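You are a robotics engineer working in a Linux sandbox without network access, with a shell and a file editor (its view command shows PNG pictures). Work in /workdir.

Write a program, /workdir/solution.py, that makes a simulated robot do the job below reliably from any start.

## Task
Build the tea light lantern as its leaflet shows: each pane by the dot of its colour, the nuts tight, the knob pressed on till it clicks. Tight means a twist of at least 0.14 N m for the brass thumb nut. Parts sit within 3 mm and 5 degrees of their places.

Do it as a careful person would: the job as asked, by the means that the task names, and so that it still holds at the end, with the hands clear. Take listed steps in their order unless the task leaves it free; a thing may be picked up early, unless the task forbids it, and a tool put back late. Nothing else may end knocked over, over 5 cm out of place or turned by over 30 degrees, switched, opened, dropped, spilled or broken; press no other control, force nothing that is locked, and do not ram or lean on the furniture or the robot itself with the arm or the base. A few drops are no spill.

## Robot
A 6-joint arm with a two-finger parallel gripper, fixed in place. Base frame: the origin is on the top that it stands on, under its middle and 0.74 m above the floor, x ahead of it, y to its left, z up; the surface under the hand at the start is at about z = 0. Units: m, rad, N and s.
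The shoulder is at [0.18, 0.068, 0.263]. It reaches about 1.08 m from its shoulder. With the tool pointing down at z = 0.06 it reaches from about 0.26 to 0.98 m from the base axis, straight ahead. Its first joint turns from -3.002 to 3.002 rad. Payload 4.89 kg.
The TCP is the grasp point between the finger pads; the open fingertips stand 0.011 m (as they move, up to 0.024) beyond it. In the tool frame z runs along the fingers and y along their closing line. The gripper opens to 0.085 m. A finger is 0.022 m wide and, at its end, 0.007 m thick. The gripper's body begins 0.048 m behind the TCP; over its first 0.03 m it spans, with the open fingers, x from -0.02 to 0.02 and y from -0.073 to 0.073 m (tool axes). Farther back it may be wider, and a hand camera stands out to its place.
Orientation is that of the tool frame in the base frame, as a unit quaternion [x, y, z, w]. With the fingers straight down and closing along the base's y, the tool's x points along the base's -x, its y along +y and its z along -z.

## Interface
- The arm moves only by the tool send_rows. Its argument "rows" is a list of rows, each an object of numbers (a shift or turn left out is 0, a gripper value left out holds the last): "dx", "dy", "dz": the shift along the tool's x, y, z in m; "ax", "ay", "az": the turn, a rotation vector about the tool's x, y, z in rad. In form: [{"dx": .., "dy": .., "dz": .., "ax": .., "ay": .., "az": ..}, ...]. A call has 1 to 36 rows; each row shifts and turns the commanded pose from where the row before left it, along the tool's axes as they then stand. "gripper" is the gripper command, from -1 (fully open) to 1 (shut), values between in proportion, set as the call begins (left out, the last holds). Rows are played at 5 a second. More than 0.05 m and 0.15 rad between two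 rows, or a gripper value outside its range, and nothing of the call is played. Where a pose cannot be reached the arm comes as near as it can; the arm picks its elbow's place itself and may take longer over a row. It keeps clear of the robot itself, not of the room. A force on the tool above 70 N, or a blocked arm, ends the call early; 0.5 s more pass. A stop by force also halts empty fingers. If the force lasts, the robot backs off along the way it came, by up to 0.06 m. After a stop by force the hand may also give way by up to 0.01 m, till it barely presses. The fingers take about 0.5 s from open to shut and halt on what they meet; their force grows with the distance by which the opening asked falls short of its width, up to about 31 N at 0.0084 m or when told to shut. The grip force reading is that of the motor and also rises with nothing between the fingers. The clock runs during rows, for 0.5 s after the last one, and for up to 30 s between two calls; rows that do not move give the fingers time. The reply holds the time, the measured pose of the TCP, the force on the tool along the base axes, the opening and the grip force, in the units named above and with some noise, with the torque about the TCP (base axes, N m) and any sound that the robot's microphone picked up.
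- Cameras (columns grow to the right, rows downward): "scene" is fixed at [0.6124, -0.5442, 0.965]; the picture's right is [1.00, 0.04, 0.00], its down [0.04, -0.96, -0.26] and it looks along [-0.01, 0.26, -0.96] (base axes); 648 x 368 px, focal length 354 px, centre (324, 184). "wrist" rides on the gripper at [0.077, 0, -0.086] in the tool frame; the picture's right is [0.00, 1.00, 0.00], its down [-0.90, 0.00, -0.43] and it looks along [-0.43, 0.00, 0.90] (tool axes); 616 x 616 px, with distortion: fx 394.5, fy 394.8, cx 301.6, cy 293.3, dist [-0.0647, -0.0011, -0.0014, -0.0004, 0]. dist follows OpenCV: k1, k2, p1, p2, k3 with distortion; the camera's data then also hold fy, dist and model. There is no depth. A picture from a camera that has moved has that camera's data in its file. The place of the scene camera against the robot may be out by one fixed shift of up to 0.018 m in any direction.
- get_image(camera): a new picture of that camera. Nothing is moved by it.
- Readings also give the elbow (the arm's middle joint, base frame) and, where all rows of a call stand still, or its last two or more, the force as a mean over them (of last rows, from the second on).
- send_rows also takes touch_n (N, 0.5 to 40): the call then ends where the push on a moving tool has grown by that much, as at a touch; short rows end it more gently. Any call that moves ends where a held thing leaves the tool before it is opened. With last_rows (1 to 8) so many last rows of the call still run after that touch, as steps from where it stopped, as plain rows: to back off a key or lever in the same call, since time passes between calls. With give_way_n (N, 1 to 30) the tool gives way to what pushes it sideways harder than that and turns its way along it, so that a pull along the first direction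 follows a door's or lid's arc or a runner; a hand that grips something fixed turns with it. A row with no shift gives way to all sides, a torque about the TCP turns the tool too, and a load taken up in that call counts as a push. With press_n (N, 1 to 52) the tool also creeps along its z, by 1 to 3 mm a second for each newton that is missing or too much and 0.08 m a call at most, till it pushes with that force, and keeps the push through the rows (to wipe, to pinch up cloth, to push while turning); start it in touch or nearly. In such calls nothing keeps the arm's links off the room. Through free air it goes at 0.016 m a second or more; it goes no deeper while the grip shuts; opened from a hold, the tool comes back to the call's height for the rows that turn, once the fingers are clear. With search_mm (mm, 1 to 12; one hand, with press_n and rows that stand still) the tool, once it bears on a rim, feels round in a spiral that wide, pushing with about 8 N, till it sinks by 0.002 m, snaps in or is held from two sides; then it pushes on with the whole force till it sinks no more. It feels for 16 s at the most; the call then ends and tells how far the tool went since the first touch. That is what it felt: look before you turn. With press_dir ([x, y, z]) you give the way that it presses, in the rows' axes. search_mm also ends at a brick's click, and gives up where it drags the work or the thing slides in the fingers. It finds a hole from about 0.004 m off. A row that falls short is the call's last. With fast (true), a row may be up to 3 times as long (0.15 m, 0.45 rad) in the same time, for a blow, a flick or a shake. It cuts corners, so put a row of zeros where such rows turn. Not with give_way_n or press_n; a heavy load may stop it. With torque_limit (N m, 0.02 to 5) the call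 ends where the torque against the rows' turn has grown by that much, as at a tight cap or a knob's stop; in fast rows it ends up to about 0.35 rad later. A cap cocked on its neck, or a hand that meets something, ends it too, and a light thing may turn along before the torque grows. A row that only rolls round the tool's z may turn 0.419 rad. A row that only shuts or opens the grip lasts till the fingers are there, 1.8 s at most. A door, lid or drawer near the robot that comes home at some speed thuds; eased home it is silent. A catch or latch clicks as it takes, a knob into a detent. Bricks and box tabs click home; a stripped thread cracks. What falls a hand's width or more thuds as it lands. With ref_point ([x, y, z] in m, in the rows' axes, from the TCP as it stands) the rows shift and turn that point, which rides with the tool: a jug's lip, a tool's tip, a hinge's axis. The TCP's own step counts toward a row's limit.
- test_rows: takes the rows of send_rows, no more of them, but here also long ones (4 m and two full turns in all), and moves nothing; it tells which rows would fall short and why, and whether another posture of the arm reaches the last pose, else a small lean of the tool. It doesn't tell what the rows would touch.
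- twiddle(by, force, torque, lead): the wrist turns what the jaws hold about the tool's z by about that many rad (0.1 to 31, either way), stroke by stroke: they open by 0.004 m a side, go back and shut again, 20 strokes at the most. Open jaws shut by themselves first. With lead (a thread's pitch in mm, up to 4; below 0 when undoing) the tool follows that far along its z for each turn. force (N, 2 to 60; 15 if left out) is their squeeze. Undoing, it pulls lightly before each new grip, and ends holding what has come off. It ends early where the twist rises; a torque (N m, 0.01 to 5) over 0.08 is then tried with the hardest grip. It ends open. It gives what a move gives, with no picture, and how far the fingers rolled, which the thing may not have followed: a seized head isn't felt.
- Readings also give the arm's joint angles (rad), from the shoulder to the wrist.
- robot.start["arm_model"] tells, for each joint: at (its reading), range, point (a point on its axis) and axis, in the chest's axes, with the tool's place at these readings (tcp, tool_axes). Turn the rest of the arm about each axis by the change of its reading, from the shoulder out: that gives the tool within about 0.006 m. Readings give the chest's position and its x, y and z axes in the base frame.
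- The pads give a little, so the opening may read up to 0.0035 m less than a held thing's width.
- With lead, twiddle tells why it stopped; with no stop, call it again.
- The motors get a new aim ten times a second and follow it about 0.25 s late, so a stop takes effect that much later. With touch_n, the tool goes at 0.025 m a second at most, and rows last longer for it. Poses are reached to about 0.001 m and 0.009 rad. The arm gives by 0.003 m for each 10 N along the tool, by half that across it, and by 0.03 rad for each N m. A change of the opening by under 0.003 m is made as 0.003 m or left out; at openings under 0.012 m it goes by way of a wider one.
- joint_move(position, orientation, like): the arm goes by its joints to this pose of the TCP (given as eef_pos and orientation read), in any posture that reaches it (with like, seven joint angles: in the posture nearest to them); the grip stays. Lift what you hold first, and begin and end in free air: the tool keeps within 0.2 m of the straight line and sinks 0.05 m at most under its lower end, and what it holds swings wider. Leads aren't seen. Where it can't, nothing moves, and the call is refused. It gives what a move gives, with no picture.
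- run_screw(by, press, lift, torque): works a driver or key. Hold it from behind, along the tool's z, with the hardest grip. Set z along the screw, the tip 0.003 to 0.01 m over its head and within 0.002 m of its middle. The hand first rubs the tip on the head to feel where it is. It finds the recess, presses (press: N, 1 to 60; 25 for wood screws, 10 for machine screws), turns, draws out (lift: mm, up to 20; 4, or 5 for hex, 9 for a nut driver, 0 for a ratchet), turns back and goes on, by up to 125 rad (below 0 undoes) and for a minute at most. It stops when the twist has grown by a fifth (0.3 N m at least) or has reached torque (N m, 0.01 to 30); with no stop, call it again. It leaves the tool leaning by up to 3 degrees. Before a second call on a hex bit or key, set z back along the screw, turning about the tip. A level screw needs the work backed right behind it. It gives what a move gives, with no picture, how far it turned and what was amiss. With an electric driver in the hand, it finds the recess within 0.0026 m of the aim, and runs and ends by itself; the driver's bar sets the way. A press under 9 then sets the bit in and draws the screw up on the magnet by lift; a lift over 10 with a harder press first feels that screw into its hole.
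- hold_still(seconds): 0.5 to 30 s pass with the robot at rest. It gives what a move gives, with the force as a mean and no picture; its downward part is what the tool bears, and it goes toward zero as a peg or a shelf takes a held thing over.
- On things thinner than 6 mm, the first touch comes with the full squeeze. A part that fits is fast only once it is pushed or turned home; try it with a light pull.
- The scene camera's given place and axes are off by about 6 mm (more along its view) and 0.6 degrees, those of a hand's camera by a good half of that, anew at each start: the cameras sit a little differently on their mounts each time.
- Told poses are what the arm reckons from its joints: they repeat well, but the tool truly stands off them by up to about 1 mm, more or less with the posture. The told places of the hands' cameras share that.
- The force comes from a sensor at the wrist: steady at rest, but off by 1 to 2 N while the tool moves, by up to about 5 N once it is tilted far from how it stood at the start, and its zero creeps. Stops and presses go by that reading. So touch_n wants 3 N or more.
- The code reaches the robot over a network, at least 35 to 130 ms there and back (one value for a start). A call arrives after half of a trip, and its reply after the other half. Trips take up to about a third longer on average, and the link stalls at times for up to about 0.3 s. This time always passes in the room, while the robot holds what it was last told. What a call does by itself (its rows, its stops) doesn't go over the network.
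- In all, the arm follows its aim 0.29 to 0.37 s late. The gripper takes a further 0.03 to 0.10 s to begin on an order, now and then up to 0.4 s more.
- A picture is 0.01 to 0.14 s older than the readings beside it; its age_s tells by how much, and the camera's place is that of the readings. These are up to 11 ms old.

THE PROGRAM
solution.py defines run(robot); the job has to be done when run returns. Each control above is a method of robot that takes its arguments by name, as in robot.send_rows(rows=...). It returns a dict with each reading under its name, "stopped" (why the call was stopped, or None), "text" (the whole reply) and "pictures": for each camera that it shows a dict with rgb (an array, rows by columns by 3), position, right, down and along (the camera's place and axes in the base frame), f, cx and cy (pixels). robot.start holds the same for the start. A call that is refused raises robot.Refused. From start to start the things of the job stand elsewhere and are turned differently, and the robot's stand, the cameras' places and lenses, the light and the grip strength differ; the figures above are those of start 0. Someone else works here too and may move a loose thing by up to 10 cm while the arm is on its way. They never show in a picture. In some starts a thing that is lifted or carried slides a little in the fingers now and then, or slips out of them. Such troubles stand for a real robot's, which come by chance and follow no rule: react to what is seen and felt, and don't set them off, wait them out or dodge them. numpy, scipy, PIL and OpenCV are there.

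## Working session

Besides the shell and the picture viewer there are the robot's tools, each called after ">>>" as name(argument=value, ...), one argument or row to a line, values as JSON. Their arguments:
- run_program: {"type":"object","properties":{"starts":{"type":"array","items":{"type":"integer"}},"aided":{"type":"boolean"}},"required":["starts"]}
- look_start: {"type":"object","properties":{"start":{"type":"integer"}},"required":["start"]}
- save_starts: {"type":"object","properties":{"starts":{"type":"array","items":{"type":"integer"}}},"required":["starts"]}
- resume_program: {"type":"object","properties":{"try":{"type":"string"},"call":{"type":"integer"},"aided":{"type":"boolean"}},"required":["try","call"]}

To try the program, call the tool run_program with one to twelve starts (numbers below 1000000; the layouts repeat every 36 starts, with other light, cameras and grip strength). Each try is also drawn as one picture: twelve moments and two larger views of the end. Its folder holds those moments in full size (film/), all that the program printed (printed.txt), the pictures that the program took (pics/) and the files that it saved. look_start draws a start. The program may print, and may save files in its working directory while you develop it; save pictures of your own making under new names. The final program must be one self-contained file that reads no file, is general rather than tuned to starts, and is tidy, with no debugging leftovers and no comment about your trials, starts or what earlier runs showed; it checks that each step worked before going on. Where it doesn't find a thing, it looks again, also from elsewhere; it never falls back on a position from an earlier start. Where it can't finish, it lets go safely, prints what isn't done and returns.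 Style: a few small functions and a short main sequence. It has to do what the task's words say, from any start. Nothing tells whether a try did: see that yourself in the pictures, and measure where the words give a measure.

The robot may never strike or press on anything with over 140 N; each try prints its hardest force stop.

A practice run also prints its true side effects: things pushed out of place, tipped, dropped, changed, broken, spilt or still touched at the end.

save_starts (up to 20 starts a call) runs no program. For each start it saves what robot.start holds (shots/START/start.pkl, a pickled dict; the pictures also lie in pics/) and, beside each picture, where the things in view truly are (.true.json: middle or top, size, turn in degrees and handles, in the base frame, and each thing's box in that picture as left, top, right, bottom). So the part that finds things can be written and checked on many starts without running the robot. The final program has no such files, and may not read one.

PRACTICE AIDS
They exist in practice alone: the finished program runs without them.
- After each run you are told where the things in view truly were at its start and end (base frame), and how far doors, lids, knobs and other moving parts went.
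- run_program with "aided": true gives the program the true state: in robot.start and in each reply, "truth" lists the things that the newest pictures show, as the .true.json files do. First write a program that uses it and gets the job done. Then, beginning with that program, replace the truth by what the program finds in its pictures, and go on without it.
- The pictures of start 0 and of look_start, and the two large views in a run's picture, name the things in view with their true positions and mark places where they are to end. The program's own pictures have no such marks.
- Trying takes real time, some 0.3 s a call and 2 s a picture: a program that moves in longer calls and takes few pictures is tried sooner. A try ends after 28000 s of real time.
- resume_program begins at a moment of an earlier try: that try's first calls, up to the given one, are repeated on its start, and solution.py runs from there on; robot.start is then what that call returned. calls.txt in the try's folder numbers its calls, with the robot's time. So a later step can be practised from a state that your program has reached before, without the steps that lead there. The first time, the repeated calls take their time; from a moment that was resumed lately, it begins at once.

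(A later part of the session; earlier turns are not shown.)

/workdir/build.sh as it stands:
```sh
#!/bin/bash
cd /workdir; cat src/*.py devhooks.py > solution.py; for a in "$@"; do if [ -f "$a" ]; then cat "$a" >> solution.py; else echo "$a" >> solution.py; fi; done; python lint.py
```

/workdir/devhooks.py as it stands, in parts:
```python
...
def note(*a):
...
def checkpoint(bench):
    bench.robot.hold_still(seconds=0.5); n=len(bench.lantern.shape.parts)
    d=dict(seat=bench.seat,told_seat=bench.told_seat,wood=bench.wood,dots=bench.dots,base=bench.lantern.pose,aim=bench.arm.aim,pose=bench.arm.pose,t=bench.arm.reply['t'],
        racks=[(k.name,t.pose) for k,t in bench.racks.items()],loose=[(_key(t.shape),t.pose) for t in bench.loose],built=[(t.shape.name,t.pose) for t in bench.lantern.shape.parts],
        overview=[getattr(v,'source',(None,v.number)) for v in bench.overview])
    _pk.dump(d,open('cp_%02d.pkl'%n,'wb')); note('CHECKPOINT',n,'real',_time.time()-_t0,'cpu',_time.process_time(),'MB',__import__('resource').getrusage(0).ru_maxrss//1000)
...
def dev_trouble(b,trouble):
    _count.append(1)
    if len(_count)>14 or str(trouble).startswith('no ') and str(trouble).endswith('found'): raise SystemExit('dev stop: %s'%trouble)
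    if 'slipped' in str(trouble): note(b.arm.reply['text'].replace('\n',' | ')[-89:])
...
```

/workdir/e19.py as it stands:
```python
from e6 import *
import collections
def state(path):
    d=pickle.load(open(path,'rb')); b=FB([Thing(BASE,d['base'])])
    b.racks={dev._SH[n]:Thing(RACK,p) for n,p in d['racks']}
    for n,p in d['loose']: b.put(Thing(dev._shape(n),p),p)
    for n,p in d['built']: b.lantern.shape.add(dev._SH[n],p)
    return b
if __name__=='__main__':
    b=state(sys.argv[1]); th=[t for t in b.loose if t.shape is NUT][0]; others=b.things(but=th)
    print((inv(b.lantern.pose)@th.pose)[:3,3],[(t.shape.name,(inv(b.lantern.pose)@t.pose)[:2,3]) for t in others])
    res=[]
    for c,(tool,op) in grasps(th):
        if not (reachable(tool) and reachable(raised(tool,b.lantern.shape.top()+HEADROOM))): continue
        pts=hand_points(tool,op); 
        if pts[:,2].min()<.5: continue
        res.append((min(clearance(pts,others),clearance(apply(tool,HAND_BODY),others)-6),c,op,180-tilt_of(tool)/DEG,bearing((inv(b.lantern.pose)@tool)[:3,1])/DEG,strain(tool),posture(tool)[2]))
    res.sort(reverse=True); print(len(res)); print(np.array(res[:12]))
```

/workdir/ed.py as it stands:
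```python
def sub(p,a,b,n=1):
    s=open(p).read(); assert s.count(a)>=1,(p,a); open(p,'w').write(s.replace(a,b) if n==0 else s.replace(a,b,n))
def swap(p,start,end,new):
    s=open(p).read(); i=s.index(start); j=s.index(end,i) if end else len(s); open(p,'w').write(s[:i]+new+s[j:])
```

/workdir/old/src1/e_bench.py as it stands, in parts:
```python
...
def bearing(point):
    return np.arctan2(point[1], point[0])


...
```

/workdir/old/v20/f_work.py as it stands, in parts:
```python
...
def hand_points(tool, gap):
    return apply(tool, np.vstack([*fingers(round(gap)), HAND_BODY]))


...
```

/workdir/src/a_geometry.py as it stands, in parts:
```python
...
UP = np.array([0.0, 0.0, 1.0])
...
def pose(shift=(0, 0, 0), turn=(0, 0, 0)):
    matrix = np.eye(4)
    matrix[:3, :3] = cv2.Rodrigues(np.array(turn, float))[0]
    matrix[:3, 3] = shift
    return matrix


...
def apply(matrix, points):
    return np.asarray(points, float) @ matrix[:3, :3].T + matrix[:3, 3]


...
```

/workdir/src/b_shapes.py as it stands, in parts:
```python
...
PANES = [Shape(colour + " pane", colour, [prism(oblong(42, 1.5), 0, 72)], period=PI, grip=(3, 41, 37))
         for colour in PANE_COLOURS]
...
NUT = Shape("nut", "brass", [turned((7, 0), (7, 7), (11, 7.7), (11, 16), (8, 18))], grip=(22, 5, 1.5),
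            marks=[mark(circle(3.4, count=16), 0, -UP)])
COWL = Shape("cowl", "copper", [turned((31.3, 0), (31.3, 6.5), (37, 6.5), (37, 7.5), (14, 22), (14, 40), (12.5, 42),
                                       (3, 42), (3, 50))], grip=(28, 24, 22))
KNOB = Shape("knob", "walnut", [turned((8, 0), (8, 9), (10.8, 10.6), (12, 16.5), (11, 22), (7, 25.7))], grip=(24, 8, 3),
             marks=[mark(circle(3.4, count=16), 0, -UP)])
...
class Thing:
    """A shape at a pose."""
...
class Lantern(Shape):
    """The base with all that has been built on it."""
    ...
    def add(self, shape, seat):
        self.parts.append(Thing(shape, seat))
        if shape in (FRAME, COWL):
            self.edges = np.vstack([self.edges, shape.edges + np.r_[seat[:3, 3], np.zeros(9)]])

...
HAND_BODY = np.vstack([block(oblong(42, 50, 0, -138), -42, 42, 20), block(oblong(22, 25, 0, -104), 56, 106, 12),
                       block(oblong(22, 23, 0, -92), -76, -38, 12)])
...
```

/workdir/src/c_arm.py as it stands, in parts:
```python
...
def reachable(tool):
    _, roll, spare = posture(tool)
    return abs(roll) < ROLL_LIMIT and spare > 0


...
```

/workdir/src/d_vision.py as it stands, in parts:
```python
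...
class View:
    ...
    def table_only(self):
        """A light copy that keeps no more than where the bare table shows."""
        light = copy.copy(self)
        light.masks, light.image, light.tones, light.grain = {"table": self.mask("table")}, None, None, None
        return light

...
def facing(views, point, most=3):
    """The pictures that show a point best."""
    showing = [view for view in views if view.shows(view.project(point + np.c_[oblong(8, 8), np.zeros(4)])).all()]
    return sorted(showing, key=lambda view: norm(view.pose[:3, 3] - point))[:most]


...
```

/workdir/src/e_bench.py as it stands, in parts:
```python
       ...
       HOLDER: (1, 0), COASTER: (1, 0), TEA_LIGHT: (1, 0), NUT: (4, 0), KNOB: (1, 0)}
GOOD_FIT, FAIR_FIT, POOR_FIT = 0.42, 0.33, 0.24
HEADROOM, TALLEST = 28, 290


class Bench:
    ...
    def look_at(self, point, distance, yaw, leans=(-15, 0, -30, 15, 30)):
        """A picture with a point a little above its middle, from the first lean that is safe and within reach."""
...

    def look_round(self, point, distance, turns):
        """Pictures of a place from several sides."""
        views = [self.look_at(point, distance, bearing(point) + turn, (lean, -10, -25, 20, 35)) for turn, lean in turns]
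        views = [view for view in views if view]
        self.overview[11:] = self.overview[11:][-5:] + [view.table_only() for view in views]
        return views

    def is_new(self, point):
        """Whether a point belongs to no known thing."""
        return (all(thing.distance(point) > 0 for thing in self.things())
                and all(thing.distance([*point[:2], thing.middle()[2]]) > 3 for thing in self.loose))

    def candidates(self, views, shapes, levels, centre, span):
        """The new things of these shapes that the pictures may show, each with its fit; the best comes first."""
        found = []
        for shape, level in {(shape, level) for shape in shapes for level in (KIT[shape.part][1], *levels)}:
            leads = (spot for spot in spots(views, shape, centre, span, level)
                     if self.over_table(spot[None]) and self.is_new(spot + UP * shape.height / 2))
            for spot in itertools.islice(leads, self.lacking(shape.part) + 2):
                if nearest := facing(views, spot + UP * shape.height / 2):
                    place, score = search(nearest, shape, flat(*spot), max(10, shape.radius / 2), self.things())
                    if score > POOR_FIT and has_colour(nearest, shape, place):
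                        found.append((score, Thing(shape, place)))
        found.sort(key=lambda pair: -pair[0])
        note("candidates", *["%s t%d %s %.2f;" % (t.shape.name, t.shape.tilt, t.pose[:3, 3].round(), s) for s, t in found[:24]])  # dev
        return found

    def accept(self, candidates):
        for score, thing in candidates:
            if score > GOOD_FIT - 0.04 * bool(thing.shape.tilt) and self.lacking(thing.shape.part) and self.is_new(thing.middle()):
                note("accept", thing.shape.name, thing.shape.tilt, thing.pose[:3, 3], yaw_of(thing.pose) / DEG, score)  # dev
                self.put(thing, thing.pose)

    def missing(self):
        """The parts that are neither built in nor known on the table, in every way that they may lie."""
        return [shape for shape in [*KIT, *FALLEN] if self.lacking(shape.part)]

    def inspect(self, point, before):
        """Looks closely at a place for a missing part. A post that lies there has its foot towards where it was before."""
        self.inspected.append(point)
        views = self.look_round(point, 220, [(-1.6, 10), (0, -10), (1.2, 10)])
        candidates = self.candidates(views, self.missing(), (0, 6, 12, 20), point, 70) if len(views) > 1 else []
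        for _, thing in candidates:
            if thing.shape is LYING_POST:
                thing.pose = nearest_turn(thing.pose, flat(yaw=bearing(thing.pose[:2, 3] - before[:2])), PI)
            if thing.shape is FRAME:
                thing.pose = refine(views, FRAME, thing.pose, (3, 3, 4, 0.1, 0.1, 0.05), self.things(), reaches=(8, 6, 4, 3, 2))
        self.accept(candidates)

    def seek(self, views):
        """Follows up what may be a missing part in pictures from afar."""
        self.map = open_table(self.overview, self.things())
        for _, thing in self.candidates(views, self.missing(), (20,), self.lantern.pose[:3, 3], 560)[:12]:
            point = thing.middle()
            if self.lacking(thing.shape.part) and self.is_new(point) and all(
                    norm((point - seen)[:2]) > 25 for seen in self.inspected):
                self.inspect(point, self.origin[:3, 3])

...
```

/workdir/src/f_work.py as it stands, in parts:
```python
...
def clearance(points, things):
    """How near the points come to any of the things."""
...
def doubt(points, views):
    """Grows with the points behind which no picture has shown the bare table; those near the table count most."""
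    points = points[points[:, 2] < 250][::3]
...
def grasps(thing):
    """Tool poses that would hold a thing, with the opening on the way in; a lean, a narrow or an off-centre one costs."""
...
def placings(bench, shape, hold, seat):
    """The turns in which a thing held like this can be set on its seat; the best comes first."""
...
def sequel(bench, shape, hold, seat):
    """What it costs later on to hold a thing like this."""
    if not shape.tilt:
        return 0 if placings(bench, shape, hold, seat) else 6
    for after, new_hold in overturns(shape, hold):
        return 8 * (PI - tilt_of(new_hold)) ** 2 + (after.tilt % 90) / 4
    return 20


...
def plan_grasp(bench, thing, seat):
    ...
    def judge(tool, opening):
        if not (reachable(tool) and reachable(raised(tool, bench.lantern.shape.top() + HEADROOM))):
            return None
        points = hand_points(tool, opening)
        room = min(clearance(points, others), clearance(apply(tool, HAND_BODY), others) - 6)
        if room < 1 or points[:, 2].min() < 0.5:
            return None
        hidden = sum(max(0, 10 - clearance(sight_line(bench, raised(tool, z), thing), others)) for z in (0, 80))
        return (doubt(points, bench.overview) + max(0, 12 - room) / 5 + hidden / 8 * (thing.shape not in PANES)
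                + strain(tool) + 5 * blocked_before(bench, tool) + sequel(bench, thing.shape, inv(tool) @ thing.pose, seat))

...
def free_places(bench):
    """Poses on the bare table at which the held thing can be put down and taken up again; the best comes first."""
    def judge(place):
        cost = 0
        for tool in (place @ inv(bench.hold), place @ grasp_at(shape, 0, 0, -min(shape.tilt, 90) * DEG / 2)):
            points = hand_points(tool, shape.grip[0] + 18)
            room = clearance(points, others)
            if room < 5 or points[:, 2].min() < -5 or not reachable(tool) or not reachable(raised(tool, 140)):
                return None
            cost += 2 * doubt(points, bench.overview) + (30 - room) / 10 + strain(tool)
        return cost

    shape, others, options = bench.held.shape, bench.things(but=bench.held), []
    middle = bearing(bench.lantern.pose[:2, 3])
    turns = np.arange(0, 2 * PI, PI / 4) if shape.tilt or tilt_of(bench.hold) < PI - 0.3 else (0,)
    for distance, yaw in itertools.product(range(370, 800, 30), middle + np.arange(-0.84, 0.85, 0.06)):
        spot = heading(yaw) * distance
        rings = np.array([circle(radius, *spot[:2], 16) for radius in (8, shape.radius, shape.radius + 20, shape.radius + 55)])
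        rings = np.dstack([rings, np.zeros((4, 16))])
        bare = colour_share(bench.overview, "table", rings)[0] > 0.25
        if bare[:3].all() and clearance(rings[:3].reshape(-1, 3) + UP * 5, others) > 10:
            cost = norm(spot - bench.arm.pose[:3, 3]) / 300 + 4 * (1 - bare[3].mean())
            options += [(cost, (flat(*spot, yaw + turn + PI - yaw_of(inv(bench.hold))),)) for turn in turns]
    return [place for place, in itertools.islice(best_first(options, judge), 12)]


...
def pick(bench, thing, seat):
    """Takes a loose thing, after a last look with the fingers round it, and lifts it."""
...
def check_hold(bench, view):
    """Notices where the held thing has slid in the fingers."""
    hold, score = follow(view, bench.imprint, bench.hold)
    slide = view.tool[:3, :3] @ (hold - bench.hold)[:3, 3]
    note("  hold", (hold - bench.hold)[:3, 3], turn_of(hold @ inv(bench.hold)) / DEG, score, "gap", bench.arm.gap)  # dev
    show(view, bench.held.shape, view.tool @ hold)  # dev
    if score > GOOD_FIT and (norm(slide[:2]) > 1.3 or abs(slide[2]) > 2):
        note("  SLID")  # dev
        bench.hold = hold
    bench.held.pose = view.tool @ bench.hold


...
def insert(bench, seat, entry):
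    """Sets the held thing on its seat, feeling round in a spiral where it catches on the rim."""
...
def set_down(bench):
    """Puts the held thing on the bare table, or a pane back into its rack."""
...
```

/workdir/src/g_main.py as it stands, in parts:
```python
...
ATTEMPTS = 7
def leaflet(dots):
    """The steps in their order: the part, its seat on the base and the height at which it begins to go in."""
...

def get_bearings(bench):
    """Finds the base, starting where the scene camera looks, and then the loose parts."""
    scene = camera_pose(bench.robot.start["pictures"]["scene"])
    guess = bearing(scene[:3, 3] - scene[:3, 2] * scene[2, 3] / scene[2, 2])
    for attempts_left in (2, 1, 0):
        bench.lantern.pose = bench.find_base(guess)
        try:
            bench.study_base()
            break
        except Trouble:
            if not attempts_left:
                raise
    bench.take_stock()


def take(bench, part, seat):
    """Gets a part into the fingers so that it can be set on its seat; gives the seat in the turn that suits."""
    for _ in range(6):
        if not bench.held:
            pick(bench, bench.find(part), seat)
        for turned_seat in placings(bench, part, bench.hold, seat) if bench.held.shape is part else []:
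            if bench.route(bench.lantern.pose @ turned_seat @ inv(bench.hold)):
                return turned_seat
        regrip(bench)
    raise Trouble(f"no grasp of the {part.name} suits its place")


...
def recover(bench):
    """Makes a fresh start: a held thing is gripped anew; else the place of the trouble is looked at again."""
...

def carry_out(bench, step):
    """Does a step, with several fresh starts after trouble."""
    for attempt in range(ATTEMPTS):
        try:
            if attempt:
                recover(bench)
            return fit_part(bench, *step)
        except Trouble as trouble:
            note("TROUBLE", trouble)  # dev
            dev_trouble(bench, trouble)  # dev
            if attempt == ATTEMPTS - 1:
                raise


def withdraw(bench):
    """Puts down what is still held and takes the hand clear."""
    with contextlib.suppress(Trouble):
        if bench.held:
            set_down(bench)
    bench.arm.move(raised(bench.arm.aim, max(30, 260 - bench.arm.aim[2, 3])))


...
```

View /workdir/v/a.png

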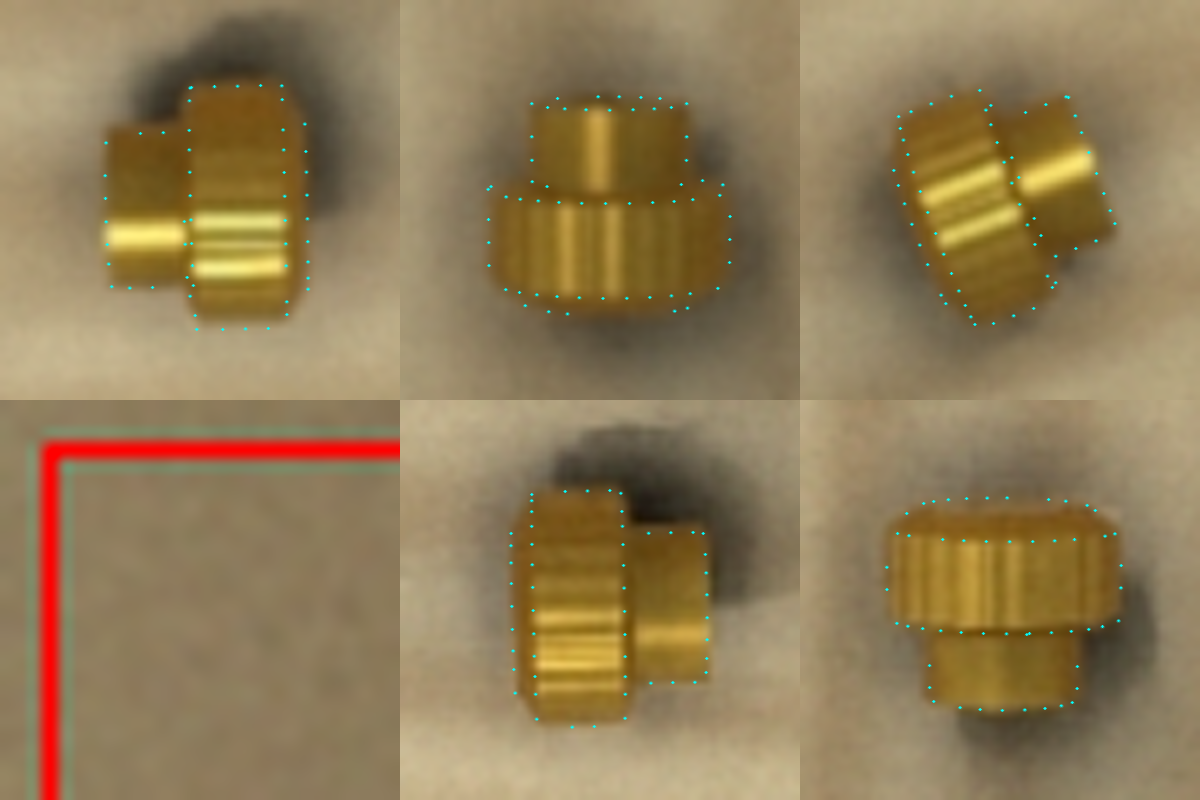

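```bash
cd /workdir && cat > /tmp/p.py <<'E'
import sys; sys.path.insert(0,'/workdir')
from ed import *
B='src/b_shapes.py'; D='src/d_vision.py'; E='src/e_bench.py'; F='src/f_work.py'; G='src/g_main.py'
swap(E,'    def look_round(self','    def is_new','''    def look_round(self, point, distance, turns):
        """Pictures of a place from several sides, as far round as the arm gets."""
        views = []
        for turn, lean in turns:
            tries = (self.look_at(point, distance, bearing(point) + turn * share, (lean, -10, -25, 20, 35))
                     for share in (1, 0.6, 0.3))
            views += itertools.islice(filter(None, tries), 1)
        self.overview[11:] = self.overview[11:][-5:] + [view.table_only() for view in views]
        return views

''')
sub(E,'''                        found.append((score, Thing(shape, place)))
''','''                        found.append((score * (LYING_BONUS if 0 < shape.tilt < 180 else 1), Thing(shape, place)))
''')
sub(E,'if score > GOOD_FIT - 0.04 * bool(thing.shape.tilt) and','if score > GOOD_FIT and')
sub(E,'''GOOD_FIT, FAIR_FIT, POOR_FIT = 0.42, 0.33, 0.24
''','''GOOD_FIT, FAIR_FIT, POOR_FIT = 0.42, 0.33, 0.24
LYING_BONUS = 1.15  # a part on its side shows fainter edges
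''')
sub(E,'''    def inspect(self, point, before):''','''    def inspect(self, point, before, far_views=()):''')
sub(E,'''        candidates = self.candidates(views, self.missing(), (0, 6, 12, 20), point, 70) if len(views) > 1 else []
''','''        views += facing(far_views, point, 2) if len(views) < 2 else []
        candidates = self.candidates(views, self.missing(), (0, 6, 12, 20), point, 70)
''')
sub(E,'self.inspect(point, self.origin[:3, 3])','self.inspect(point, self.origin[:3, 3], views)')
sub(F,'''        room = min(clearance(points, others), clearance(apply(tool, HAND_BODY), others) - 6)
        if room < 1 or points[:, 2].min() < 0.5:
            return None
''','''        if clearance(points, others) < 1 or points[:, 2].min() < 0.5:
            return None
        room = min(clearance(points, others), clearance(apply(tool, HAND_BODY), others) - 6)
''')
sub(F,'''        return (doubt(points, bench.overview) + max(0, 12 - room) / 5 + hidden / 8 * (thing.shape not in PANES)
''','''        return (doubt(points, bench.overview) + np.interp(room, (-5, 1, 12), (45, 2.5, 0))
                + hidden / 8 * (thing.shape not in PANES)
''')
sub(F,'''        if bare[:3].all() and clearance(rings[:3].reshape(-1, 3) + UP * 5, others) > 10:
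''','''        if (bare[:3].all() and clearance(rings[:3].reshape(-1, 3) + UP * 5, others) > 10
                and norm(spot - bench.lantern.pose[:3, 3]) > 165):
''')
sub(G,'''def take(bench, part, seat):''','''def make_room(bench):
    """Moves the small parts away that the hand could hardly get at once the lantern has grown beside them."""
    finished = Thing(Lantern(), bench.lantern.pose)
    for shape, seat, _ in leaflet(bench.dots):
        finished.shape.add(shape, seat)
    for thing in [thing for thing in bench.loose if thing.shape in (NUT, COWL, KNOB)]:
        if not any(reachable(tool) and clearance(hand_points(tool, opening), [finished]) > 12
                   for cost, (tool, opening) in grasps(thing) if cost < 0.1):
            note("hemmed in", thing.shape.name, thing.pose[:2, 3])  # dev
            pick(bench, thing, None)
            set_down(bench)


def take(bench, part, seat):''')
sub(F,'''        return 0 if placings(bench, shape, hold, seat) else 6
''','''        return 0 if seat is None or placings(bench, shape, hold, seat) else 6
''')
swap(G,'def carry_out(','def withdraw','''def carry_out(bench, action, *arguments):
    """Does something, with several fresh starts after trouble."""
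    for attempt in range(ATTEMPTS):
        try:
            if attempt:
                recover(bench)
            return action(bench, *arguments)
        except Trouble as trouble:
            note("TROUBLE", trouble)  # dev
            dev_trouble(bench, trouble)  # dev
            if attempt == ATTEMPTS - 1:
                raise


''')
sub(G,'''            get_bearings(bench)
        checkpoint(bench)  # dev
''','''            get_bearings(bench)
        if not bench.lantern.shape.parts:  # dev
            with contextlib.suppress(Trouble):
                carry_out(bench, make_room)
        checkpoint(bench)  # dev
''')
sub(G,'carry_out(bench, step)\n','carry_out(bench, fit_part, *step)\n')
E
python /tmp/p.py; ./build.sh; cat > e20.py <<'E'
from e19 import *
for d in sorted(glob.glob('runs/024_*')):
    b=state(d+'/cp_00.pkl'); fin=Thing(Lantern(),b.lantern.pose)
    for shape,seat,_ in leaflet(dict(red=0,yellow=1,green=2,blue=3)): fin.shape.add(shape,seat)
    out=[]
    for th in [t for t in b.loose if t.shape in (NUT,COWL,KNOB)]:
        c=max([clearance(hand_points(tool,op),[fin]) for cost,(tool,op) in grasps(th) if cost<.1 and reachable(tool)]+[-99])
        out.append('%s %.0f'%(th.shape.name,c))
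    print(d,out)
E
python e20.py
```

```text
unused ['DEV_RESUME']
runs/024_start11 ['cowl 17', 'nut 29', 'nut 30', 'nut 30', 'nut 27', 'knob 30']
runs/024_start15 ['cowl 30', 'nut 30', 'nut 30', 'nut 30', 'nut -1', 'knob 12']
runs/024_start2 ['cowl 30', 'nut 14', 'nut 17', 'nut 30', 'nut 30', 'knob 30']
runs/024_start3 ['cowl 22', 'nut 1', 'nut -1', 'nut 6', 'nut 8', 'knob 30']
runs/024_start33 ['cowl 30', 'nut 30', 'nut 30', 'nut 30', 'nut -99', 'knob 30']
runs/024_start4 ['cowl 30', 'nut 9', 'nut 8', 'nut 30', 'nut 12', 'knob 30']
runs/024_start5 ['cowl 30', 'nut 0', 'nut 23', 'nut 30', 'nut 30', 'knob 30']
runs/024_start8 ['cowl 12', 'nut 30', 'nut 30', 'nut 0', 'nut 30', 'knob 30']
```

```bash
cd /workdir && sed -i 's/\[finished\]) > 12/[finished]) > 8/' src/g_main.py && ./build.sh "DEV_BY=1" && cp -r src old/v25 && free -m | head -2
```

```text
unused ['DEV_RESUME']
               total        used        free      shared  buff/cache   available
Mem:            3984         411        3403          13         412        3573
```

>>> run_program(
  starts=[15,33,45,46,48,49,50,52,53,54,55,56],
  aided=true,
)

```text
start 15: the program ran to its end; ended at 971 s after 722 calls; force stops 0; side effects: none; picture: runs/025_start15/film.png
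truly, at the start (base frame, m): slate lantern base middle [0.771, -0.32, 0.056], turned 39.0 degrees; cork coaster middle [0.596, -0.46, 0.007], turned -16.0 degrees; tea light holder middle [0.602, -0.273, 0.007], turned -83.0 degrees; white tea light middle [0.637, -0.176, 0.014], turned 35.0 degrees; grooved post middle [0.398, -0.276, 0.039], turned 44.0 degrees; grooved post middle [0.397, -0.095, 0.039], turned -91.0 degrees; grooved post middle [0.564, -0.131, 0.039], turned 130.0 degrees; grooved post middle [0.45, -0.284, 0.039], turned 157.0 degrees; red pane middle [0.987, -0.41, 0.042], turned -54.0 degrees; yellow pane middle [0.919, -0.459, 0.042], turned -54.0 degrees; green pane middle [1.019, -0.387, 0.042], turned -54.0 degrees; blue pane middle [0.951, -0.436, 0.042], turned -54.0 degrees; top frame middle [0.602, -0.026, 0.017], turned -42.0 degrees; copper vent cowl middle [0.528, -0.378, 0.025], turned -156.0 degrees; brass thumb nut middle [0.674, -0.496, 0.009], turned -143.0 degrees; brass thumb nut middle [0.754, -0.501, 0.009], turned 103.0 degrees
truly, at the end (base frame, m): slate lantern base middle [0.77, -0.32, 0.056], turned 39.0 degrees; grooved post middle [0.763, -0.388, 0.056], turned -144.0 degrees; top frame middle [0.771, -0.321, 0.1], turned -51.0 degrees; copper vent cowl middle [0.771, -0.32, 0.123], turned 165.0 degrees; brass thumb nut middle [0.763, -0.388, 0.12], turned 153.0 degrees; brass thumb nut middle [0.703, -0.313, 0.12], turned 25.0 degrees; brass thumb nut middle [0.838, -0.328, 0.12], turned 137.0 degrees; brass thumb nut middle [0.778, -0.253, 0.12], turned -26.0 degrees; wooden knob middle [0.771, -0.32, 0.153], turned 98.0 degrees; lantern leaflet middle [0.925, -0.1, 0.133], turned -45.0 degrees; pane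 rack middle [0.969, -0.423, 0.01], turned -54.0 degrees; frame rest middle [0.602, -0.026, 0.006], turned -42.0 degrees
The lantern is built.

start 33: the program crashed; ended at 696 s after 500 calls; force stops 0; side effects: none; picture: runs/025_start33/film.png
truly, at the start (base frame, m): slate lantern base middle [0.626, -0.487, 0.056], turned -30.0 degrees; cork coaster middle [0.396, -0.372, 0.007], turned 62.0 degrees; tea light holder middle [0.636, -0.295, 0.007], turned -31.0 degrees; white tea light middle [0.717, -0.186, 0.014], turned 62.0 degrees; grooved post middle [0.666, -0.36, 0.039], turned -29.0 degrees; grooved post middle [0.544, -0.051, 0.039], turned -54.0 degrees; grooved post middle [0.495, -0.103, 0.039], turned -7.0 degrees; grooved post middle [0.497, -0.305, 0.039], turned -72.0 degrees; red pane middle [1.001, -0.473, 0.042], turned -42.0 degrees; yellow pane middle [0.945, -0.536, 0.042], turned -42.0 degrees; green pane middle [1.028, -0.444, 0.042], turned -42.0 degrees; blue pane middle [0.972, -0.506, 0.042], turned -42.0 degrees; top frame middle [0.648, -0.098, 0.017], turned -43.0 degrees; copper vent cowl middle [0.803, -0.223, 0.025], turned -48.0 degrees; brass thumb nut middle [0.761, -0.605, 0.009], turned -27.0 degrees; brass thumb nut middle [0.819, -0.328, 0.009], turned -60.0 degrees
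truly, at the end (base frame, m): slate lantern base middle [0.626, -0.487, 0.056], turned -30.0 degrees; cork coaster middle [0.626, -0.487, 0.023], turned 93.0 degrees; tea light holder middle [0.626, -0.487, 0.032], turned -16.0 degrees; white tea light middle [0.625, -0.487, 0.042], turned 32.0 degrees; grooved post middle [0.691, -0.468, 0.056], turned -29.0 degrees; grooved post middle [0.56, -0.505, 0.056], turned 149.0 degrees; grooved post middle [0.644, -0.553, 0.056], turned -117.0 degrees; grooved post middle [0.608, -0.421, 0.056], turned 60.0 degrees; red pane middle [0.602, -0.529, 0.057], turned -30.0 degrees; yellow pane middle [0.432, -0.266, 0.002], turned -35.0 degrees; green pane middle [1.028, -0.444, 0.042], turned -42.0 degrees; blue pane middle [0.971, -0.507, 0.042], turned -42.0 degrees; top frame middle [0.648, -0.098, 0.017], turned -43.0 degrees; copper vent cowl middle [0.803, -0.223, 0.025], turned -48.0 degrees; brass thumb nut middle [0.454, -0.451, 0.009], turned -12.0 degrees; brass thumb nut middle [0.819, -0.328, 0.009], turned -60.0 degrees
dev stop: no yellow pane was found

start 45: the program ran to its end; ended at 1119 s after 838 calls; force stops 0; side effects: none; picture: runs/025_start45/film.png
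truly, at the start (base frame, m): slate lantern base middle [0.325, 0.711, 0.056], turned 46.0 degrees; cork coaster middle [0.314, 0.472, 0.007], turned 136.0 degrees; tea light holder middle [0.115, 0.641, 0.007], turned 159.0 degrees; white tea light middle [0.194, 0.605, 0.014], turned -77.0 degrees; grooved post middle [0.228, 0.415, 0.039], turned 67.0 degrees; grooved post middle [0.241, 0.567, 0.039], turned -116.0 degrees; grooved post middle [0.365, 0.597, 0.039], turned -151.0 degrees; grooved post middle [0.1, 0.741, 0.039], turned 66.0 degrees; red pane middle [0.55, 0.846, 0.042], turned 35.0 degrees; yellow pane middle [0.598, 0.777, 0.042], turned 35.0 degrees; green pane middle [0.528, 0.879, 0.042], turned 35.0 degrees; blue pane middle [0.575, 0.81, 0.042], turned 35.0 degrees; top frame middle [0.043, 0.55, 0.017], turned 40.0 degrees; copper vent cowl middle [0.19, 0.791, 0.025], turned 43.0 degrees; brass thumb nut middle [0.5, 0.696, 0.009], turned 26.0 degrees; brass thumb nut middle [0.473, 0.763, 0.009], turned 143.0 degrees
truly, at the end (base frame, m): slate lantern base middle [0.324, 0.71, 0.056], turned 46.0 degrees; grooved post middle [0.326, 0.642, 0.056], turned -134.0 degrees; grooved post middle [0.256, 0.709, 0.056], turned 136.0 degrees; grooved post middle [0.392, 0.711, 0.056], turned -44.0 degrees; red pane middle [0.359, 0.677, 0.057], turned 46.0 degrees; blue pane middle [0.291, 0.675, 0.057], turned 136.0 degrees; top frame middle [0.324, 0.71, 0.1], turned 46.0 degrees; copper vent cowl middle [0.325, 0.71, 0.123], turned -1.0 degrees; brass thumb nut middle [0.326, 0.642, 0.12], turned -29.0 degrees; brass thumb nut middle [0.256, 0.708, 0.12], turned 59.0 degrees; brass thumb nut middle [0.322, 0.778, 0.12], turned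 2.0 degrees; brass thumb nut middle [0.392, 0.712, 0.12], turned -88.0 degrees; wooden knob middle [0.325, 0.71, 0.153], turned -71.0 degrees; lantern leaflet middle [0.097, 0.929, 0.133], turned 47.0 degrees; pane rack middle [0.563, 0.829, 0.01], turned 35.0 degrees; frame rest middle [0.043, 0.55, 0.006], turned 40.0 degrees
The lantern is built.

start 46: the program ran to its end; ended at 826 s after 626 calls; force stops 0; side effects: none; picture: runs/025_start46/film.png
truly, at the start (base frame, m): slate lantern base middle [0.486, -0.198, 0.056], turned 152.0 degrees; cork coaster middle [0.358, -0.04, 0.007], turned 96.0 degrees; tea light holder middle [0.305, -0.19, 0.007], turned 126.0 degrees; white tea light middle [0.64, -0.081, 0.014], turned 110.0 degrees; grooved post middle [0.717, -0.09, 0.039], turned 11.0 degrees; grooved post middle [0.33, -0.113, 0.039], turned 107.0 degrees; grooved post middle [0.658, -0.214, 0.039], turned -140.0 degrees; grooved post middle [0.444, -0.028, 0.039], turned -137.0 degrees; red pane middle [0.797, -0.383, 0.042], turned -46.0 degrees; yellow pane middle [0.737, -0.441, 0.042], turned -46.0 degrees; green pane middle [0.826, -0.355, 0.042], turned -46.0 degrees; blue pane middle [0.766, -0.413, 0.042], turned -46.0 degrees; top frame middle [0.502, 0.043, 0.017], turned -43.0 degrees; copper vent cowl middle [0.788, -0.212, 0.025], turned -51.0 degrees; brass thumb nut middle [0.632, -0.469, 0.009], turned -158.0 degrees; brass thumb nut middle [0.698, -0.298, 0.009], turned -168.0 degrees
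truly, at the end (base frame, m): slate lantern base middle [0.486, -0.199, 0.056], turned 152.0 degrees; grooved post middle [0.467, -0.134, 0.056], turned 61.0 degrees; top frame middle [0.486, -0.199, 0.1], turned -28.0 degrees; copper vent cowl middle [0.486, -0.2, 0.123], turned -64.0 degrees; brass thumb nut middle [0.421, -0.218, 0.12], turned 162.0 degrees; brass thumb nut middle [0.467, -0.134, 0.12], turned 178.0 degrees; brass thumb nut middle [0.505, -0.264, 0.12], turned -13.0 degrees; brass thumb nut middle [0.551, -0.179, 0.12], turned -86.0 degrees; wooden knob middle [0.486, -0.2, 0.153], turned -96.0 degrees; frame rest middle [0.502, 0.043, 0.006], turned -43.0 degrees; wick pin middle [0.312, 0.103, 0.064], turned -45.0 degrees; wick pin middle [0.343, 0.134, 0.064], turned -45.0 degrees; wick pin middle [0.374, 0.167, 0.064], turned -45.0 degrees; lantern leaflet middle [0.819, 0.006, 0.133], turned -45.0 degrees; wick pin middle [0.405, 0.199, 0.064], turned -45.0 degrees; pane rack middle [0.781, -0.398, 0.01], turned -46.0 degrees
The lantern is built.

start 48: the program crashed; ended at 281 s after 226 calls; force stops 0; side effects: none; picture: runs/025_start48/film.png
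truly, at the start (base frame, m): slate lantern base middle [0.665, -0.235, 0.056], turned -49.0 degrees; cork coaster middle [0.254, -0.197, 0.007], turned 95.0 degrees; tea light holder middle [0.76, -0.136, 0.007], turned 135.0 degrees; white tea light middle [0.682, -0.083, 0.014], turned -129.0 degrees; grooved post middle [0.559, -0.14, 0.039], turned 95.0 degrees; grooved post middle [0.571, -0.419, 0.039], turned 88.0 degrees; grooved post middle [0.37, -0.208, 0.039], turned -37.0 degrees; grooved post middle [0.389, -0.133, 0.039], turned -159.0 degrees; red pane middle [0.845, -0.412, 0.042], turned -44.0 degrees; yellow pane middle [0.787, -0.473, 0.042], turned -44.0 degrees; green pane middle [0.872, -0.383, 0.042], turned -44.0 degrees; blue pane middle [0.814, -0.444, 0.042], turned -44.0 degrees; top frame middle [0.515, -0.019, 0.017], turned -55.0 degrees; copper vent cowl middle [0.501, -0.315, 0.025], turned -53.0 degrees; brass thumb nut middle [0.579, -0.508, 0.009], turned -137.0 degrees; brass thumb nut middle [0.69, -0.424, 0.009], turned 7.0 degrees
truly, at the end (base frame, m): slate lantern base middle [0.665, -0.235, 0.056], turned -49.0 degrees; cork coaster middle [0.665, -0.234, 0.023], turned 120.0 degrees; tea light holder middle [0.665, -0.234, 0.032], turned -140.0 degrees; white tea light middle [0.665, -0.234, 0.042], turned 164.0 degrees; grooved post middle [0.559, -0.14, 0.039], turned 95.0 degrees; grooved post middle [0.571, -0.419, 0.039], turned 88.0 degrees; grooved post middle [0.37, -0.208, 0.039], turned -37.0 degrees; grooved post middle [0.389, -0.133, 0.039], turned -159.0 degrees; red pane middle [0.845, -0.412, 0.042], turned -44.0 degrees; yellow pane middle [0.787, -0.473, 0.042], turned -44.0 degrees; green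 pane middle [0.872, -0.383, 0.042], turned -44.0 degrees; blue pane middle [0.814, -0.444, 0.042], turned -44.0 degrees; top frame middle [0.515, -0.019, 0.017], turned -55.0 degrees; copper vent cowl middle [0.501, -0.315, 0.025], turned -53.0 degrees; brass thumb nut middle [0.579, -0.508, 0.009], turned -137.0 degrees; brass thumb nut middle [0.69, -0.424, 0.009], turned 7.0 degrees
dev stop: no tea light was found

start 49: the program ran to its end; ended at 924 s after 684 calls; force stops 0; side effects: none; picture: runs/025_start49/film.png
truly, at the start (base frame, m): slate lantern base middle [0.548, -0.402, 0.056], turned 41.0 degrees; cork coaster middle [0.366, -0.348, 0.007], turned 33.0 degrees; tea light holder middle [0.373, -0.001, 0.007], turned -127.0 degrees; white tea light middle [0.702, -0.159, 0.014], turned 123.0 degrees; grooved post middle [0.604, -0.226, 0.039], turned -44.0 degrees; grooved post middle [0.329, -0.192, 0.039], turned 26.0 degrees; grooved post middle [0.495, -0.306, 0.039], turned -145.0 degrees; grooved post middle [0.381, -0.128, 0.039], turned 52.0 degrees; red pane middle [0.831, -0.461, 0.042], turned -43.0 degrees; yellow pane middle [0.774, -0.522, 0.042], turned -43.0 degrees; green pane middle [0.858, -0.432, 0.042], turned -43.0 degrees; blue pane middle [0.801, -0.493, 0.042], turned -43.0 degrees; top frame middle [0.511, -0.021, 0.017], turned -41.0 degrees; copper vent cowl middle [0.463, -0.162, 0.025], turned 21.0 degrees; brass thumb nut middle [0.639, -0.466, 0.009], turned -16.0 degrees; brass thumb nut middle [0.638, -0.343, 0.009], turned -33.0 degrees
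truly, at the end (base frame, m): slate lantern base middle [0.547, -0.402, 0.056], turned 41.0 degrees; top frame middle [0.548, -0.402, 0.1], turned -49.0 degrees; copper vent cowl middle [0.548, -0.403, 0.123], turned -13.0 degrees; brass thumb nut middle [0.552, -0.334, 0.12], turned 102.0 degrees; brass thumb nut middle [0.543, -0.47, 0.12], turned -153.0 degrees; brass thumb nut middle [0.48, -0.398, 0.12], turned 19.0 degrees; brass thumb nut middle [0.615, -0.407, 0.12], turned -65.0 degrees; wooden knob middle [0.548, -0.403, 0.153], turned -179.0 degrees; pane rack middle [0.816, -0.477, 0.01], turned -43.0 degrees
The lantern is built.

start 50: the program ran to its end; ended at 878 s after 697 calls; force stops 0; side effects: none; picture: runs/025_start50/film.png
truly, at the start (base frame, m): slate lantern base middle [0.203, -0.642, 0.056], turned -98.0 degrees; cork coaster middle [0.025, -0.41, 0.007], turned 113.0 degrees; tea light holder middle [0.016, -0.705, 0.007], turned 61.0 degrees; white tea light middle [0.33, -0.534, 0.014], turned -92.0 degrees; grooved post middle [0.265, -0.327, 0.039], turned -76.0 degrees; grooved post middle [0.198, -0.312, 0.039], turned -83.0 degrees; grooved post middle [0.065, -0.581, 0.039], turned 151.0 degrees; grooved post middle [0.002, -0.562, 0.039], turned 158.0 degrees; red pane middle [0.107, -0.894, 0.042], turned -84.0 degrees; yellow pane middle [0.024, -0.903, 0.042], turned -84.0 degrees; green pane middle [0.147, -0.889, 0.042], turned -84.0 degrees; blue pane middle [0.064, -0.898, 0.042], turned -84.0 degrees; top frame middle [0.346, -0.427, 0.017], turned -85.0 degrees; copper vent cowl middle [0.364, -0.638, 0.025], turned -108.0 degrees; brass thumb nut middle [0.09, -0.792, 0.009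], turned 140.0 degrees; brass thumb nut middle [0.201, -0.778, 0.009], turned -99.0 degrees
truly, at the end (base frame, m): slate lantern base middle [0.203, -0.642, 0.056], turned -98.0 degrees; grooved post middle [0.257, -0.601, 0.056], turned -8.0 degrees; grooved post middle [0.162, -0.588, 0.056], turned 80.0 degrees; grooved post middle [0.148, -0.682, 0.056], turned 174.0 degrees; red pane middle [0.155, -0.635, 0.057], turned -98.0 degrees; blue pane middle [0.21, -0.594, 0.057], turned -8.0 degrees; top frame middle [0.202, -0.642, 0.1], turned -98.0 degrees; copper vent cowl middle [0.202, -0.642, 0.123], turned -12.0 degrees; brass thumb nut middle [0.243, -0.696, 0.12], turned 68.0 degrees; brass thumb nut middle [0.148, -0.682, 0.12], turned 121.0 degrees; brass thumb nut middle [0.162, -0.587, 0.12], turned 155.0 degrees; brass thumb nut middle [0.257, -0.601, 0.12], turned 172.0 degrees; wooden knob middle [0.202, -0.642, 0.153], turned -135.0 degrees; lantern leaflet middle [0.53, -0.675, 0.133], turned -88.0 degrees; frame rest middle [0.346, -0.427, 0.006], turned -85.0 degrees; pane rack middle [0.086, -0.896, 0.01], turned -84.0 degrees
The lantern is built.

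start 52: the program ran to its end; ended at 1135 s after 813 calls; force stops 0; side effects: none; picture: runs/025_start52/film.png
truly, at the start (base frame, m): slate lantern base middle [0.635, -0.329, 0.056], turned -47.0 degrees; cork coaster middle [0.478, -0.386, 0.007], turned 42.0 degrees; tea light holder middle [0.566, -0.527, 0.007], turned 7.0 degrees; white tea light middle [0.668, -0.149, 0.014], turned 36.0 degrees; grooved post middle [0.489, -0.231, 0.039], turned 49.0 degrees; grooved post middle [0.37, -0.284, 0.039], turned 157.0 degrees; grooved post middle [0.543, -0.235, 0.039], turned 140.0 degrees; grooved post middle [0.457, -0.164, 0.039], turned 110.0 degrees; red pane middle [0.862, -0.501, 0.042], turned -45.0 degrees; yellow pane middle [0.803, -0.56, 0.042], turned -45.0 degrees; green pane middle [0.891, -0.473, 0.042], turned -45.0 degrees; blue pane middle [0.831, -0.532, 0.042], turned -45.0 degrees; top frame middle [0.571, -0.04, 0.017], turned -22.0 degrees; copper vent cowl middle [0.753, -0.257, 0.025], turned -57.0 degrees; brass thumb nut middle [0.665, -0.464, 0.009], turned 50.0 degrees; brass thumb nut middle [0.774, -0.456, 0.009], turned 125.0 degrees
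truly, at the end (base frame, m): slate lantern base middle [0.635, -0.328, 0.056], turned -47.0 degrees; grooved post middle [0.567, -0.326, 0.056], turned 135.0 degrees; grooved post middle [0.633, -0.396, 0.056], turned -137.0 degrees; top frame middle [0.635, -0.328, 0.1], turned -47.0 degrees; copper vent cowl middle [0.635, -0.329, 0.123], turned 166.0 degrees; brass thumb nut middle [0.633, -0.396, 0.12], turned -39.0 degrees; brass thumb nut middle [0.567, -0.326, 0.12], turned 95.0 degrees; brass thumb nut middle [0.637, -0.26, 0.12], turned -107.0 degrees; brass thumb nut middle [0.703, -0.33, 0.12], turned -16.0 degrees; wooden knob middle [0.635, -0.329, 0.153], turned 21.0 degrees; lantern leaflet middle [0.9, -0.168, 0.133], turned -42.0 degrees; pane rack middle [0.847, -0.516, 0.01], turned -45.0 degrees; frame rest middle [0.571, -0.039, 0.006], turned -22.0 degrees
The lantern is built.

start 53: the program ran to its end; ended at 990 s after 723 calls; force stops 0; side effects: none; picture: runs/025_start53/film.png
truly, at the start (base frame, m): slate lantern base middle [0.553, -0.254, 0.056], turned -45.0 degrees; cork coaster middle [0.274, -0.238, 0.007], turned 94.0 degrees; tea light holder middle [0.459, -0.151, 0.007], turned 108.0 degrees; white tea light middle [0.513, -0.103, 0.014], turned -16.0 degrees; grooved post middle [0.554, -0.064, 0.039], turned -110.0 degrees; grooved post middle [0.358, -0.06, 0.039], turned 105.0 degrees; grooved post middle [0.406, -0.121, 0.039], turned 103.0 degrees; grooved post middle [0.297, -0.092, 0.039], turned 140.0 degrees; red pane middle [0.823, -0.308, 0.042], turned -48.0 degrees; yellow pane middle [0.761, -0.364, 0.042], turned -48.0 degrees; green pane middle [0.853, -0.281, 0.042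], turned -48.0 degrees; blue pane middle [0.791, -0.337, 0.042], turned -48.0 degrees; top frame middle [0.472, 0.016, 0.017], turned -45.0 degrees; copper vent cowl middle [0.64, -0.116, 0.025], turned -51.0 degrees; brass thumb nut middle [0.646, -0.404, 0.009], turned 94.0 degrees; brass thumb nut middle [0.674, -0.346, 0.009], turned 96.0 degrees
truly, at the end (base frame, m): slate lantern base middle [0.553, -0.253, 0.056], turned -46.0 degrees; grooved post middle [0.551, -0.321, 0.056], turned -137.0 degrees; grooved post middle [0.484, -0.252, 0.056], turned 134.0 degrees; top frame middle [0.553, -0.253, 0.1], turned -46.0 degrees; copper vent cowl middle [0.553, -0.252, 0.123], turned -97.0 degrees; brass thumb nut middle [0.485, -0.252, 0.12], turned 89.0 degrees; brass thumb nut middle [0.552, -0.321, 0.12], turned 173.0 degrees; brass thumb nut middle [0.554, -0.185, 0.12], turned 29.0 degrees; brass thumb nut middle [0.62, -0.254, 0.12], turned -21.0 degrees; wooden knob middle [0.553, -0.252, 0.153], turned -52.0 degrees; pane rack middle [0.807, -0.323, 0.01], turned -48.0 degrees; lantern leaflet middle [0.703, 0.052, 0.133], turned -43.0 degrees; frame rest middle [0.472, 0.016, 0.006], turned -45.0 degrees
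The lantern is built.

start 54: the program ran to its end; ended at 1220 s after 880 calls; force stops 0; side effects: none; picture: runs/025_start54/film.png
truly, at the start (base frame, m): slate lantern base middle [0.629, -0.255, 0.056], turned -45.0 degrees; cork coaster middle [0.671, -0.444, 0.007], turned -62.0 degrees; tea light holder middle [0.455, -0.243, 0.007], turned -53.0 degrees; white tea light middle [0.641, -0.037, 0.014], turned -52.0 degrees; grooved post middle [0.6, -0.074, 0.039], turned -60.0 degrees; grooved post middle [0.471, -0.08, 0.039], turned -160.0 degrees; grooved post middle [0.574, -0.132, 0.039], turned 50.0 degrees; grooved post middle [0.442, -0.027, 0.039], turned 142.0 degrees; red pane middle [0.794, -0.487, 0.042], turned -46.0 degrees; yellow pane middle [0.734, -0.545, 0.042], turned -46.0 degrees; green pane middle [0.823, -0.459, 0.042], turned -46.0 degrees; blue pane middle [0.763, -0.517, 0.042], turned -46.0 degrees; top frame middle [0.532, 0.017, 0.017], turned -40.0 degrees; copper vent cowl middle [0.687, -0.122, 0.025], turned 126.0 degrees; brass thumb nut middle [0.507, -0.437, 0.009], turned -45.0 degrees; brass thumb nut middle [0.71, -0.355, 0.009], turned 104.0 degrees
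truly, at the end (base frame, m): slate lantern base middle [0.629, -0.255, 0.056], turned -45.0 degrees; grooved post middle [0.629, -0.323, 0.056], turned -138.0 degrees; grooved post middle [0.561, -0.255, 0.056], turned 137.0 degrees; red pane middle [0.596, -0.288, 0.057], turned -45.0 degrees; top frame middle [0.629, -0.255, 0.1], turned -45.0 degrees; copper vent cowl middle [0.629, -0.255, 0.123], turned 81.0 degrees; brass thumb nut middle [0.629, -0.187, 0.12], turned -88.0 degrees; brass thumb nut middle [0.629, -0.323, 0.12], turned 1.0 degrees; brass thumb nut middle [0.561, -0.255, 0.12], turned 148.0 degrees; brass thumb nut middle [0.697, -0.255, 0.12], turned -2.0 degrees; wooden knob middle [0.629, -0.255, 0.153], turned 170.0 degrees; lantern leaflet middle [0.86, -0.044, 0.133], turned -44.0 degrees; pane rack middle [0.778, -0.502, 0.01], turned -46.0 degrees; frame rest middle [0.532, 0.017, 0.006], turned -41.0 degrees
The lantern is built.

start 55: the program ran to its end; ended at 939 s after 673 calls; force stops 0; side effects: none; picture: runs/025_start55/film.png
truly, at the start (base frame, m): slate lantern base middle [0.494, -0.333, 0.056], turned 34.0 degrees; cork coaster middle [0.455, -0.139, 0.007], turned 138.0 degrees; tea light holder middle [0.733, -0.333, 0.007], turned -27.0 degrees; white tea light middle [0.496, -0.05, 0.014], turned -52.0 degrees; grooved post middle [0.526, -0.202, 0.039], turned 60.0 degrees; grooved post middle [0.565, 0.018, 0.039], turned -48.0 degrees; grooved post middle [0.369, -0.06, 0.039], turned 119.0 degrees; grooved post middle [0.623, -0.211, 0.039], turned 158.0 degrees; red pane middle [0.796, -0.414, 0.042], turned -43.0 degrees; yellow pane middle [0.739, -0.475, 0.042], turned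 -43.0 degrees; green pane middle [0.823, -0.384, 0.042], turned -43.0 degrees; blue pane middle [0.766, -0.446, 0.042], turned -43.0 degrees; top frame middle [0.484, 0.088, 0.017], turned -37.0 degrees; copper vent cowl middle [0.649, -0.104, 0.025], turned -35.0 degrees; brass thumb nut middle [0.65, -0.409, 0.009], turned -26.0 degrees; brass thumb nut middle [0.656, -0.305, 0.009], turned -28.0 degrees
truly, at the end (base frame, m): slate lantern base middle [0.494, -0.333, 0.056], turned 34.0 degrees; grooved post middle [0.428, -0.32, 0.056], turned 126.0 degrees; grooved post middle [0.507, -0.266, 0.056], turned 33.0 degrees; grooved post middle [0.483, -0.4, 0.056], turned -146.0 degrees; green pane middle [0.467, -0.293, 0.057], turned 34.0 degrees; blue pane middle [0.456, -0.36, 0.057], turned -56.0 degrees; top frame middle [0.495, -0.333, 0.1], turned -145.0 degrees; copper vent cowl middle [0.495, -0.333, 0.123], turned -121.0 degrees; brass thumb nut middle [0.482, -0.4, 0.12], turned -65.0 degrees; brass thumb nut middle [0.507, -0.266, 0.12], turned -111.0 degrees; brass thumb nut middle [0.428, -0.32, 0.12], turned -132.0 degrees; brass thumb nut middle [0.561, -0.345, 0.12], turned 171.0 degrees; wooden knob middle [0.495, -0.333, 0.153], turned -107.0 degrees; pane rack middle [0.779, -0.432, 0.01], turned -43.0 degrees
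The lantern is built.

start 56: the program ran to its end; ended at 951 s after 734 calls; force stops 0; side effects: none; picture: runs/025_start56/film.png
truly, at the start (base frame, m): slate lantern base middle [0.506, -0.293, 0.056], turned 62.0 degrees; cork coaster middle [0.366, -0.208, 0.007], turned -115.0 degrees; tea light holder middle [0.357, -0.068, 0.007], turned -154.0 degrees; white tea light middle [0.445, -0.085, 0.014], turned -35.0 degrees; grooved post middle [0.558, -0.039, 0.039], turned 97.0 degrees; grooved post middle [0.319, -0.26, 0.039], turned -32.0 degrees; grooved post middle [0.629, -0.094, 0.039], turned -72.0 degrees; grooved post middle [0.632, -0.021, 0.039], turned -32.0 degrees; red pane middle [0.786, -0.425, 0.042], turned -42.0 degrees; yellow pane middle [0.73, -0.487, 0.042], turned -42.0 degrees; green pane middle [0.812, -0.395, 0.042], turned -42.0 degrees; blue pane middle [0.757, -0.457, 0.042], turned -42.0 degrees; copper vent cowl middle [0.676, -0.201, 0.025], turned 171.0 degrees; brass thumb nut middle [0.551, -0.431, 0.009], turned -128.0 degrees; brass thumb nut middle [0.716, -0.327, 0.009], turned -40.0 degrees; brass thumb nut middle [0.669, -0.369, 0.009], turned -37.0 degrees
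truly, at the end (base frame, m): slate lantern base middle [0.505, -0.293, 0.056], turned 62.0 degrees; grooved post middle [0.525, -0.358, 0.056], turned -117.0 degrees; grooved post middle [0.44, -0.313, 0.056], turned 151.0 degrees; grooved post middle [0.485, -0.228, 0.056], turned 61.0 degrees; green pane middle [0.463, -0.27, 0.057], turned -118.0 degrees; blue pane middle [0.482, -0.336, 0.057], turned -28.0 degrees; top frame middle [0.505, -0.293, 0.1], turned -118.0 degrees; copper vent cowl middle [0.504, -0.293, 0.123], turned -67.0 degrees; brass thumb nut middle [0.486, -0.228, 0.12], turned 175.0 degrees; brass thumb nut middle [0.44, -0.312, 0.12], turned -94.0 degrees; brass thumb nut middle [0.525, -0.358, 0.12], turned -47.0 degrees; brass thumb nut middle [0.57, -0.273, 0.12], turned -88.0 degrees; wooden knob middle [0.504, -0.293, 0.153], turned -160.0 degrees; pane rack middle [0.771, -0.441, 0.01], turned -42.0 degrees
The lantern is built.
```

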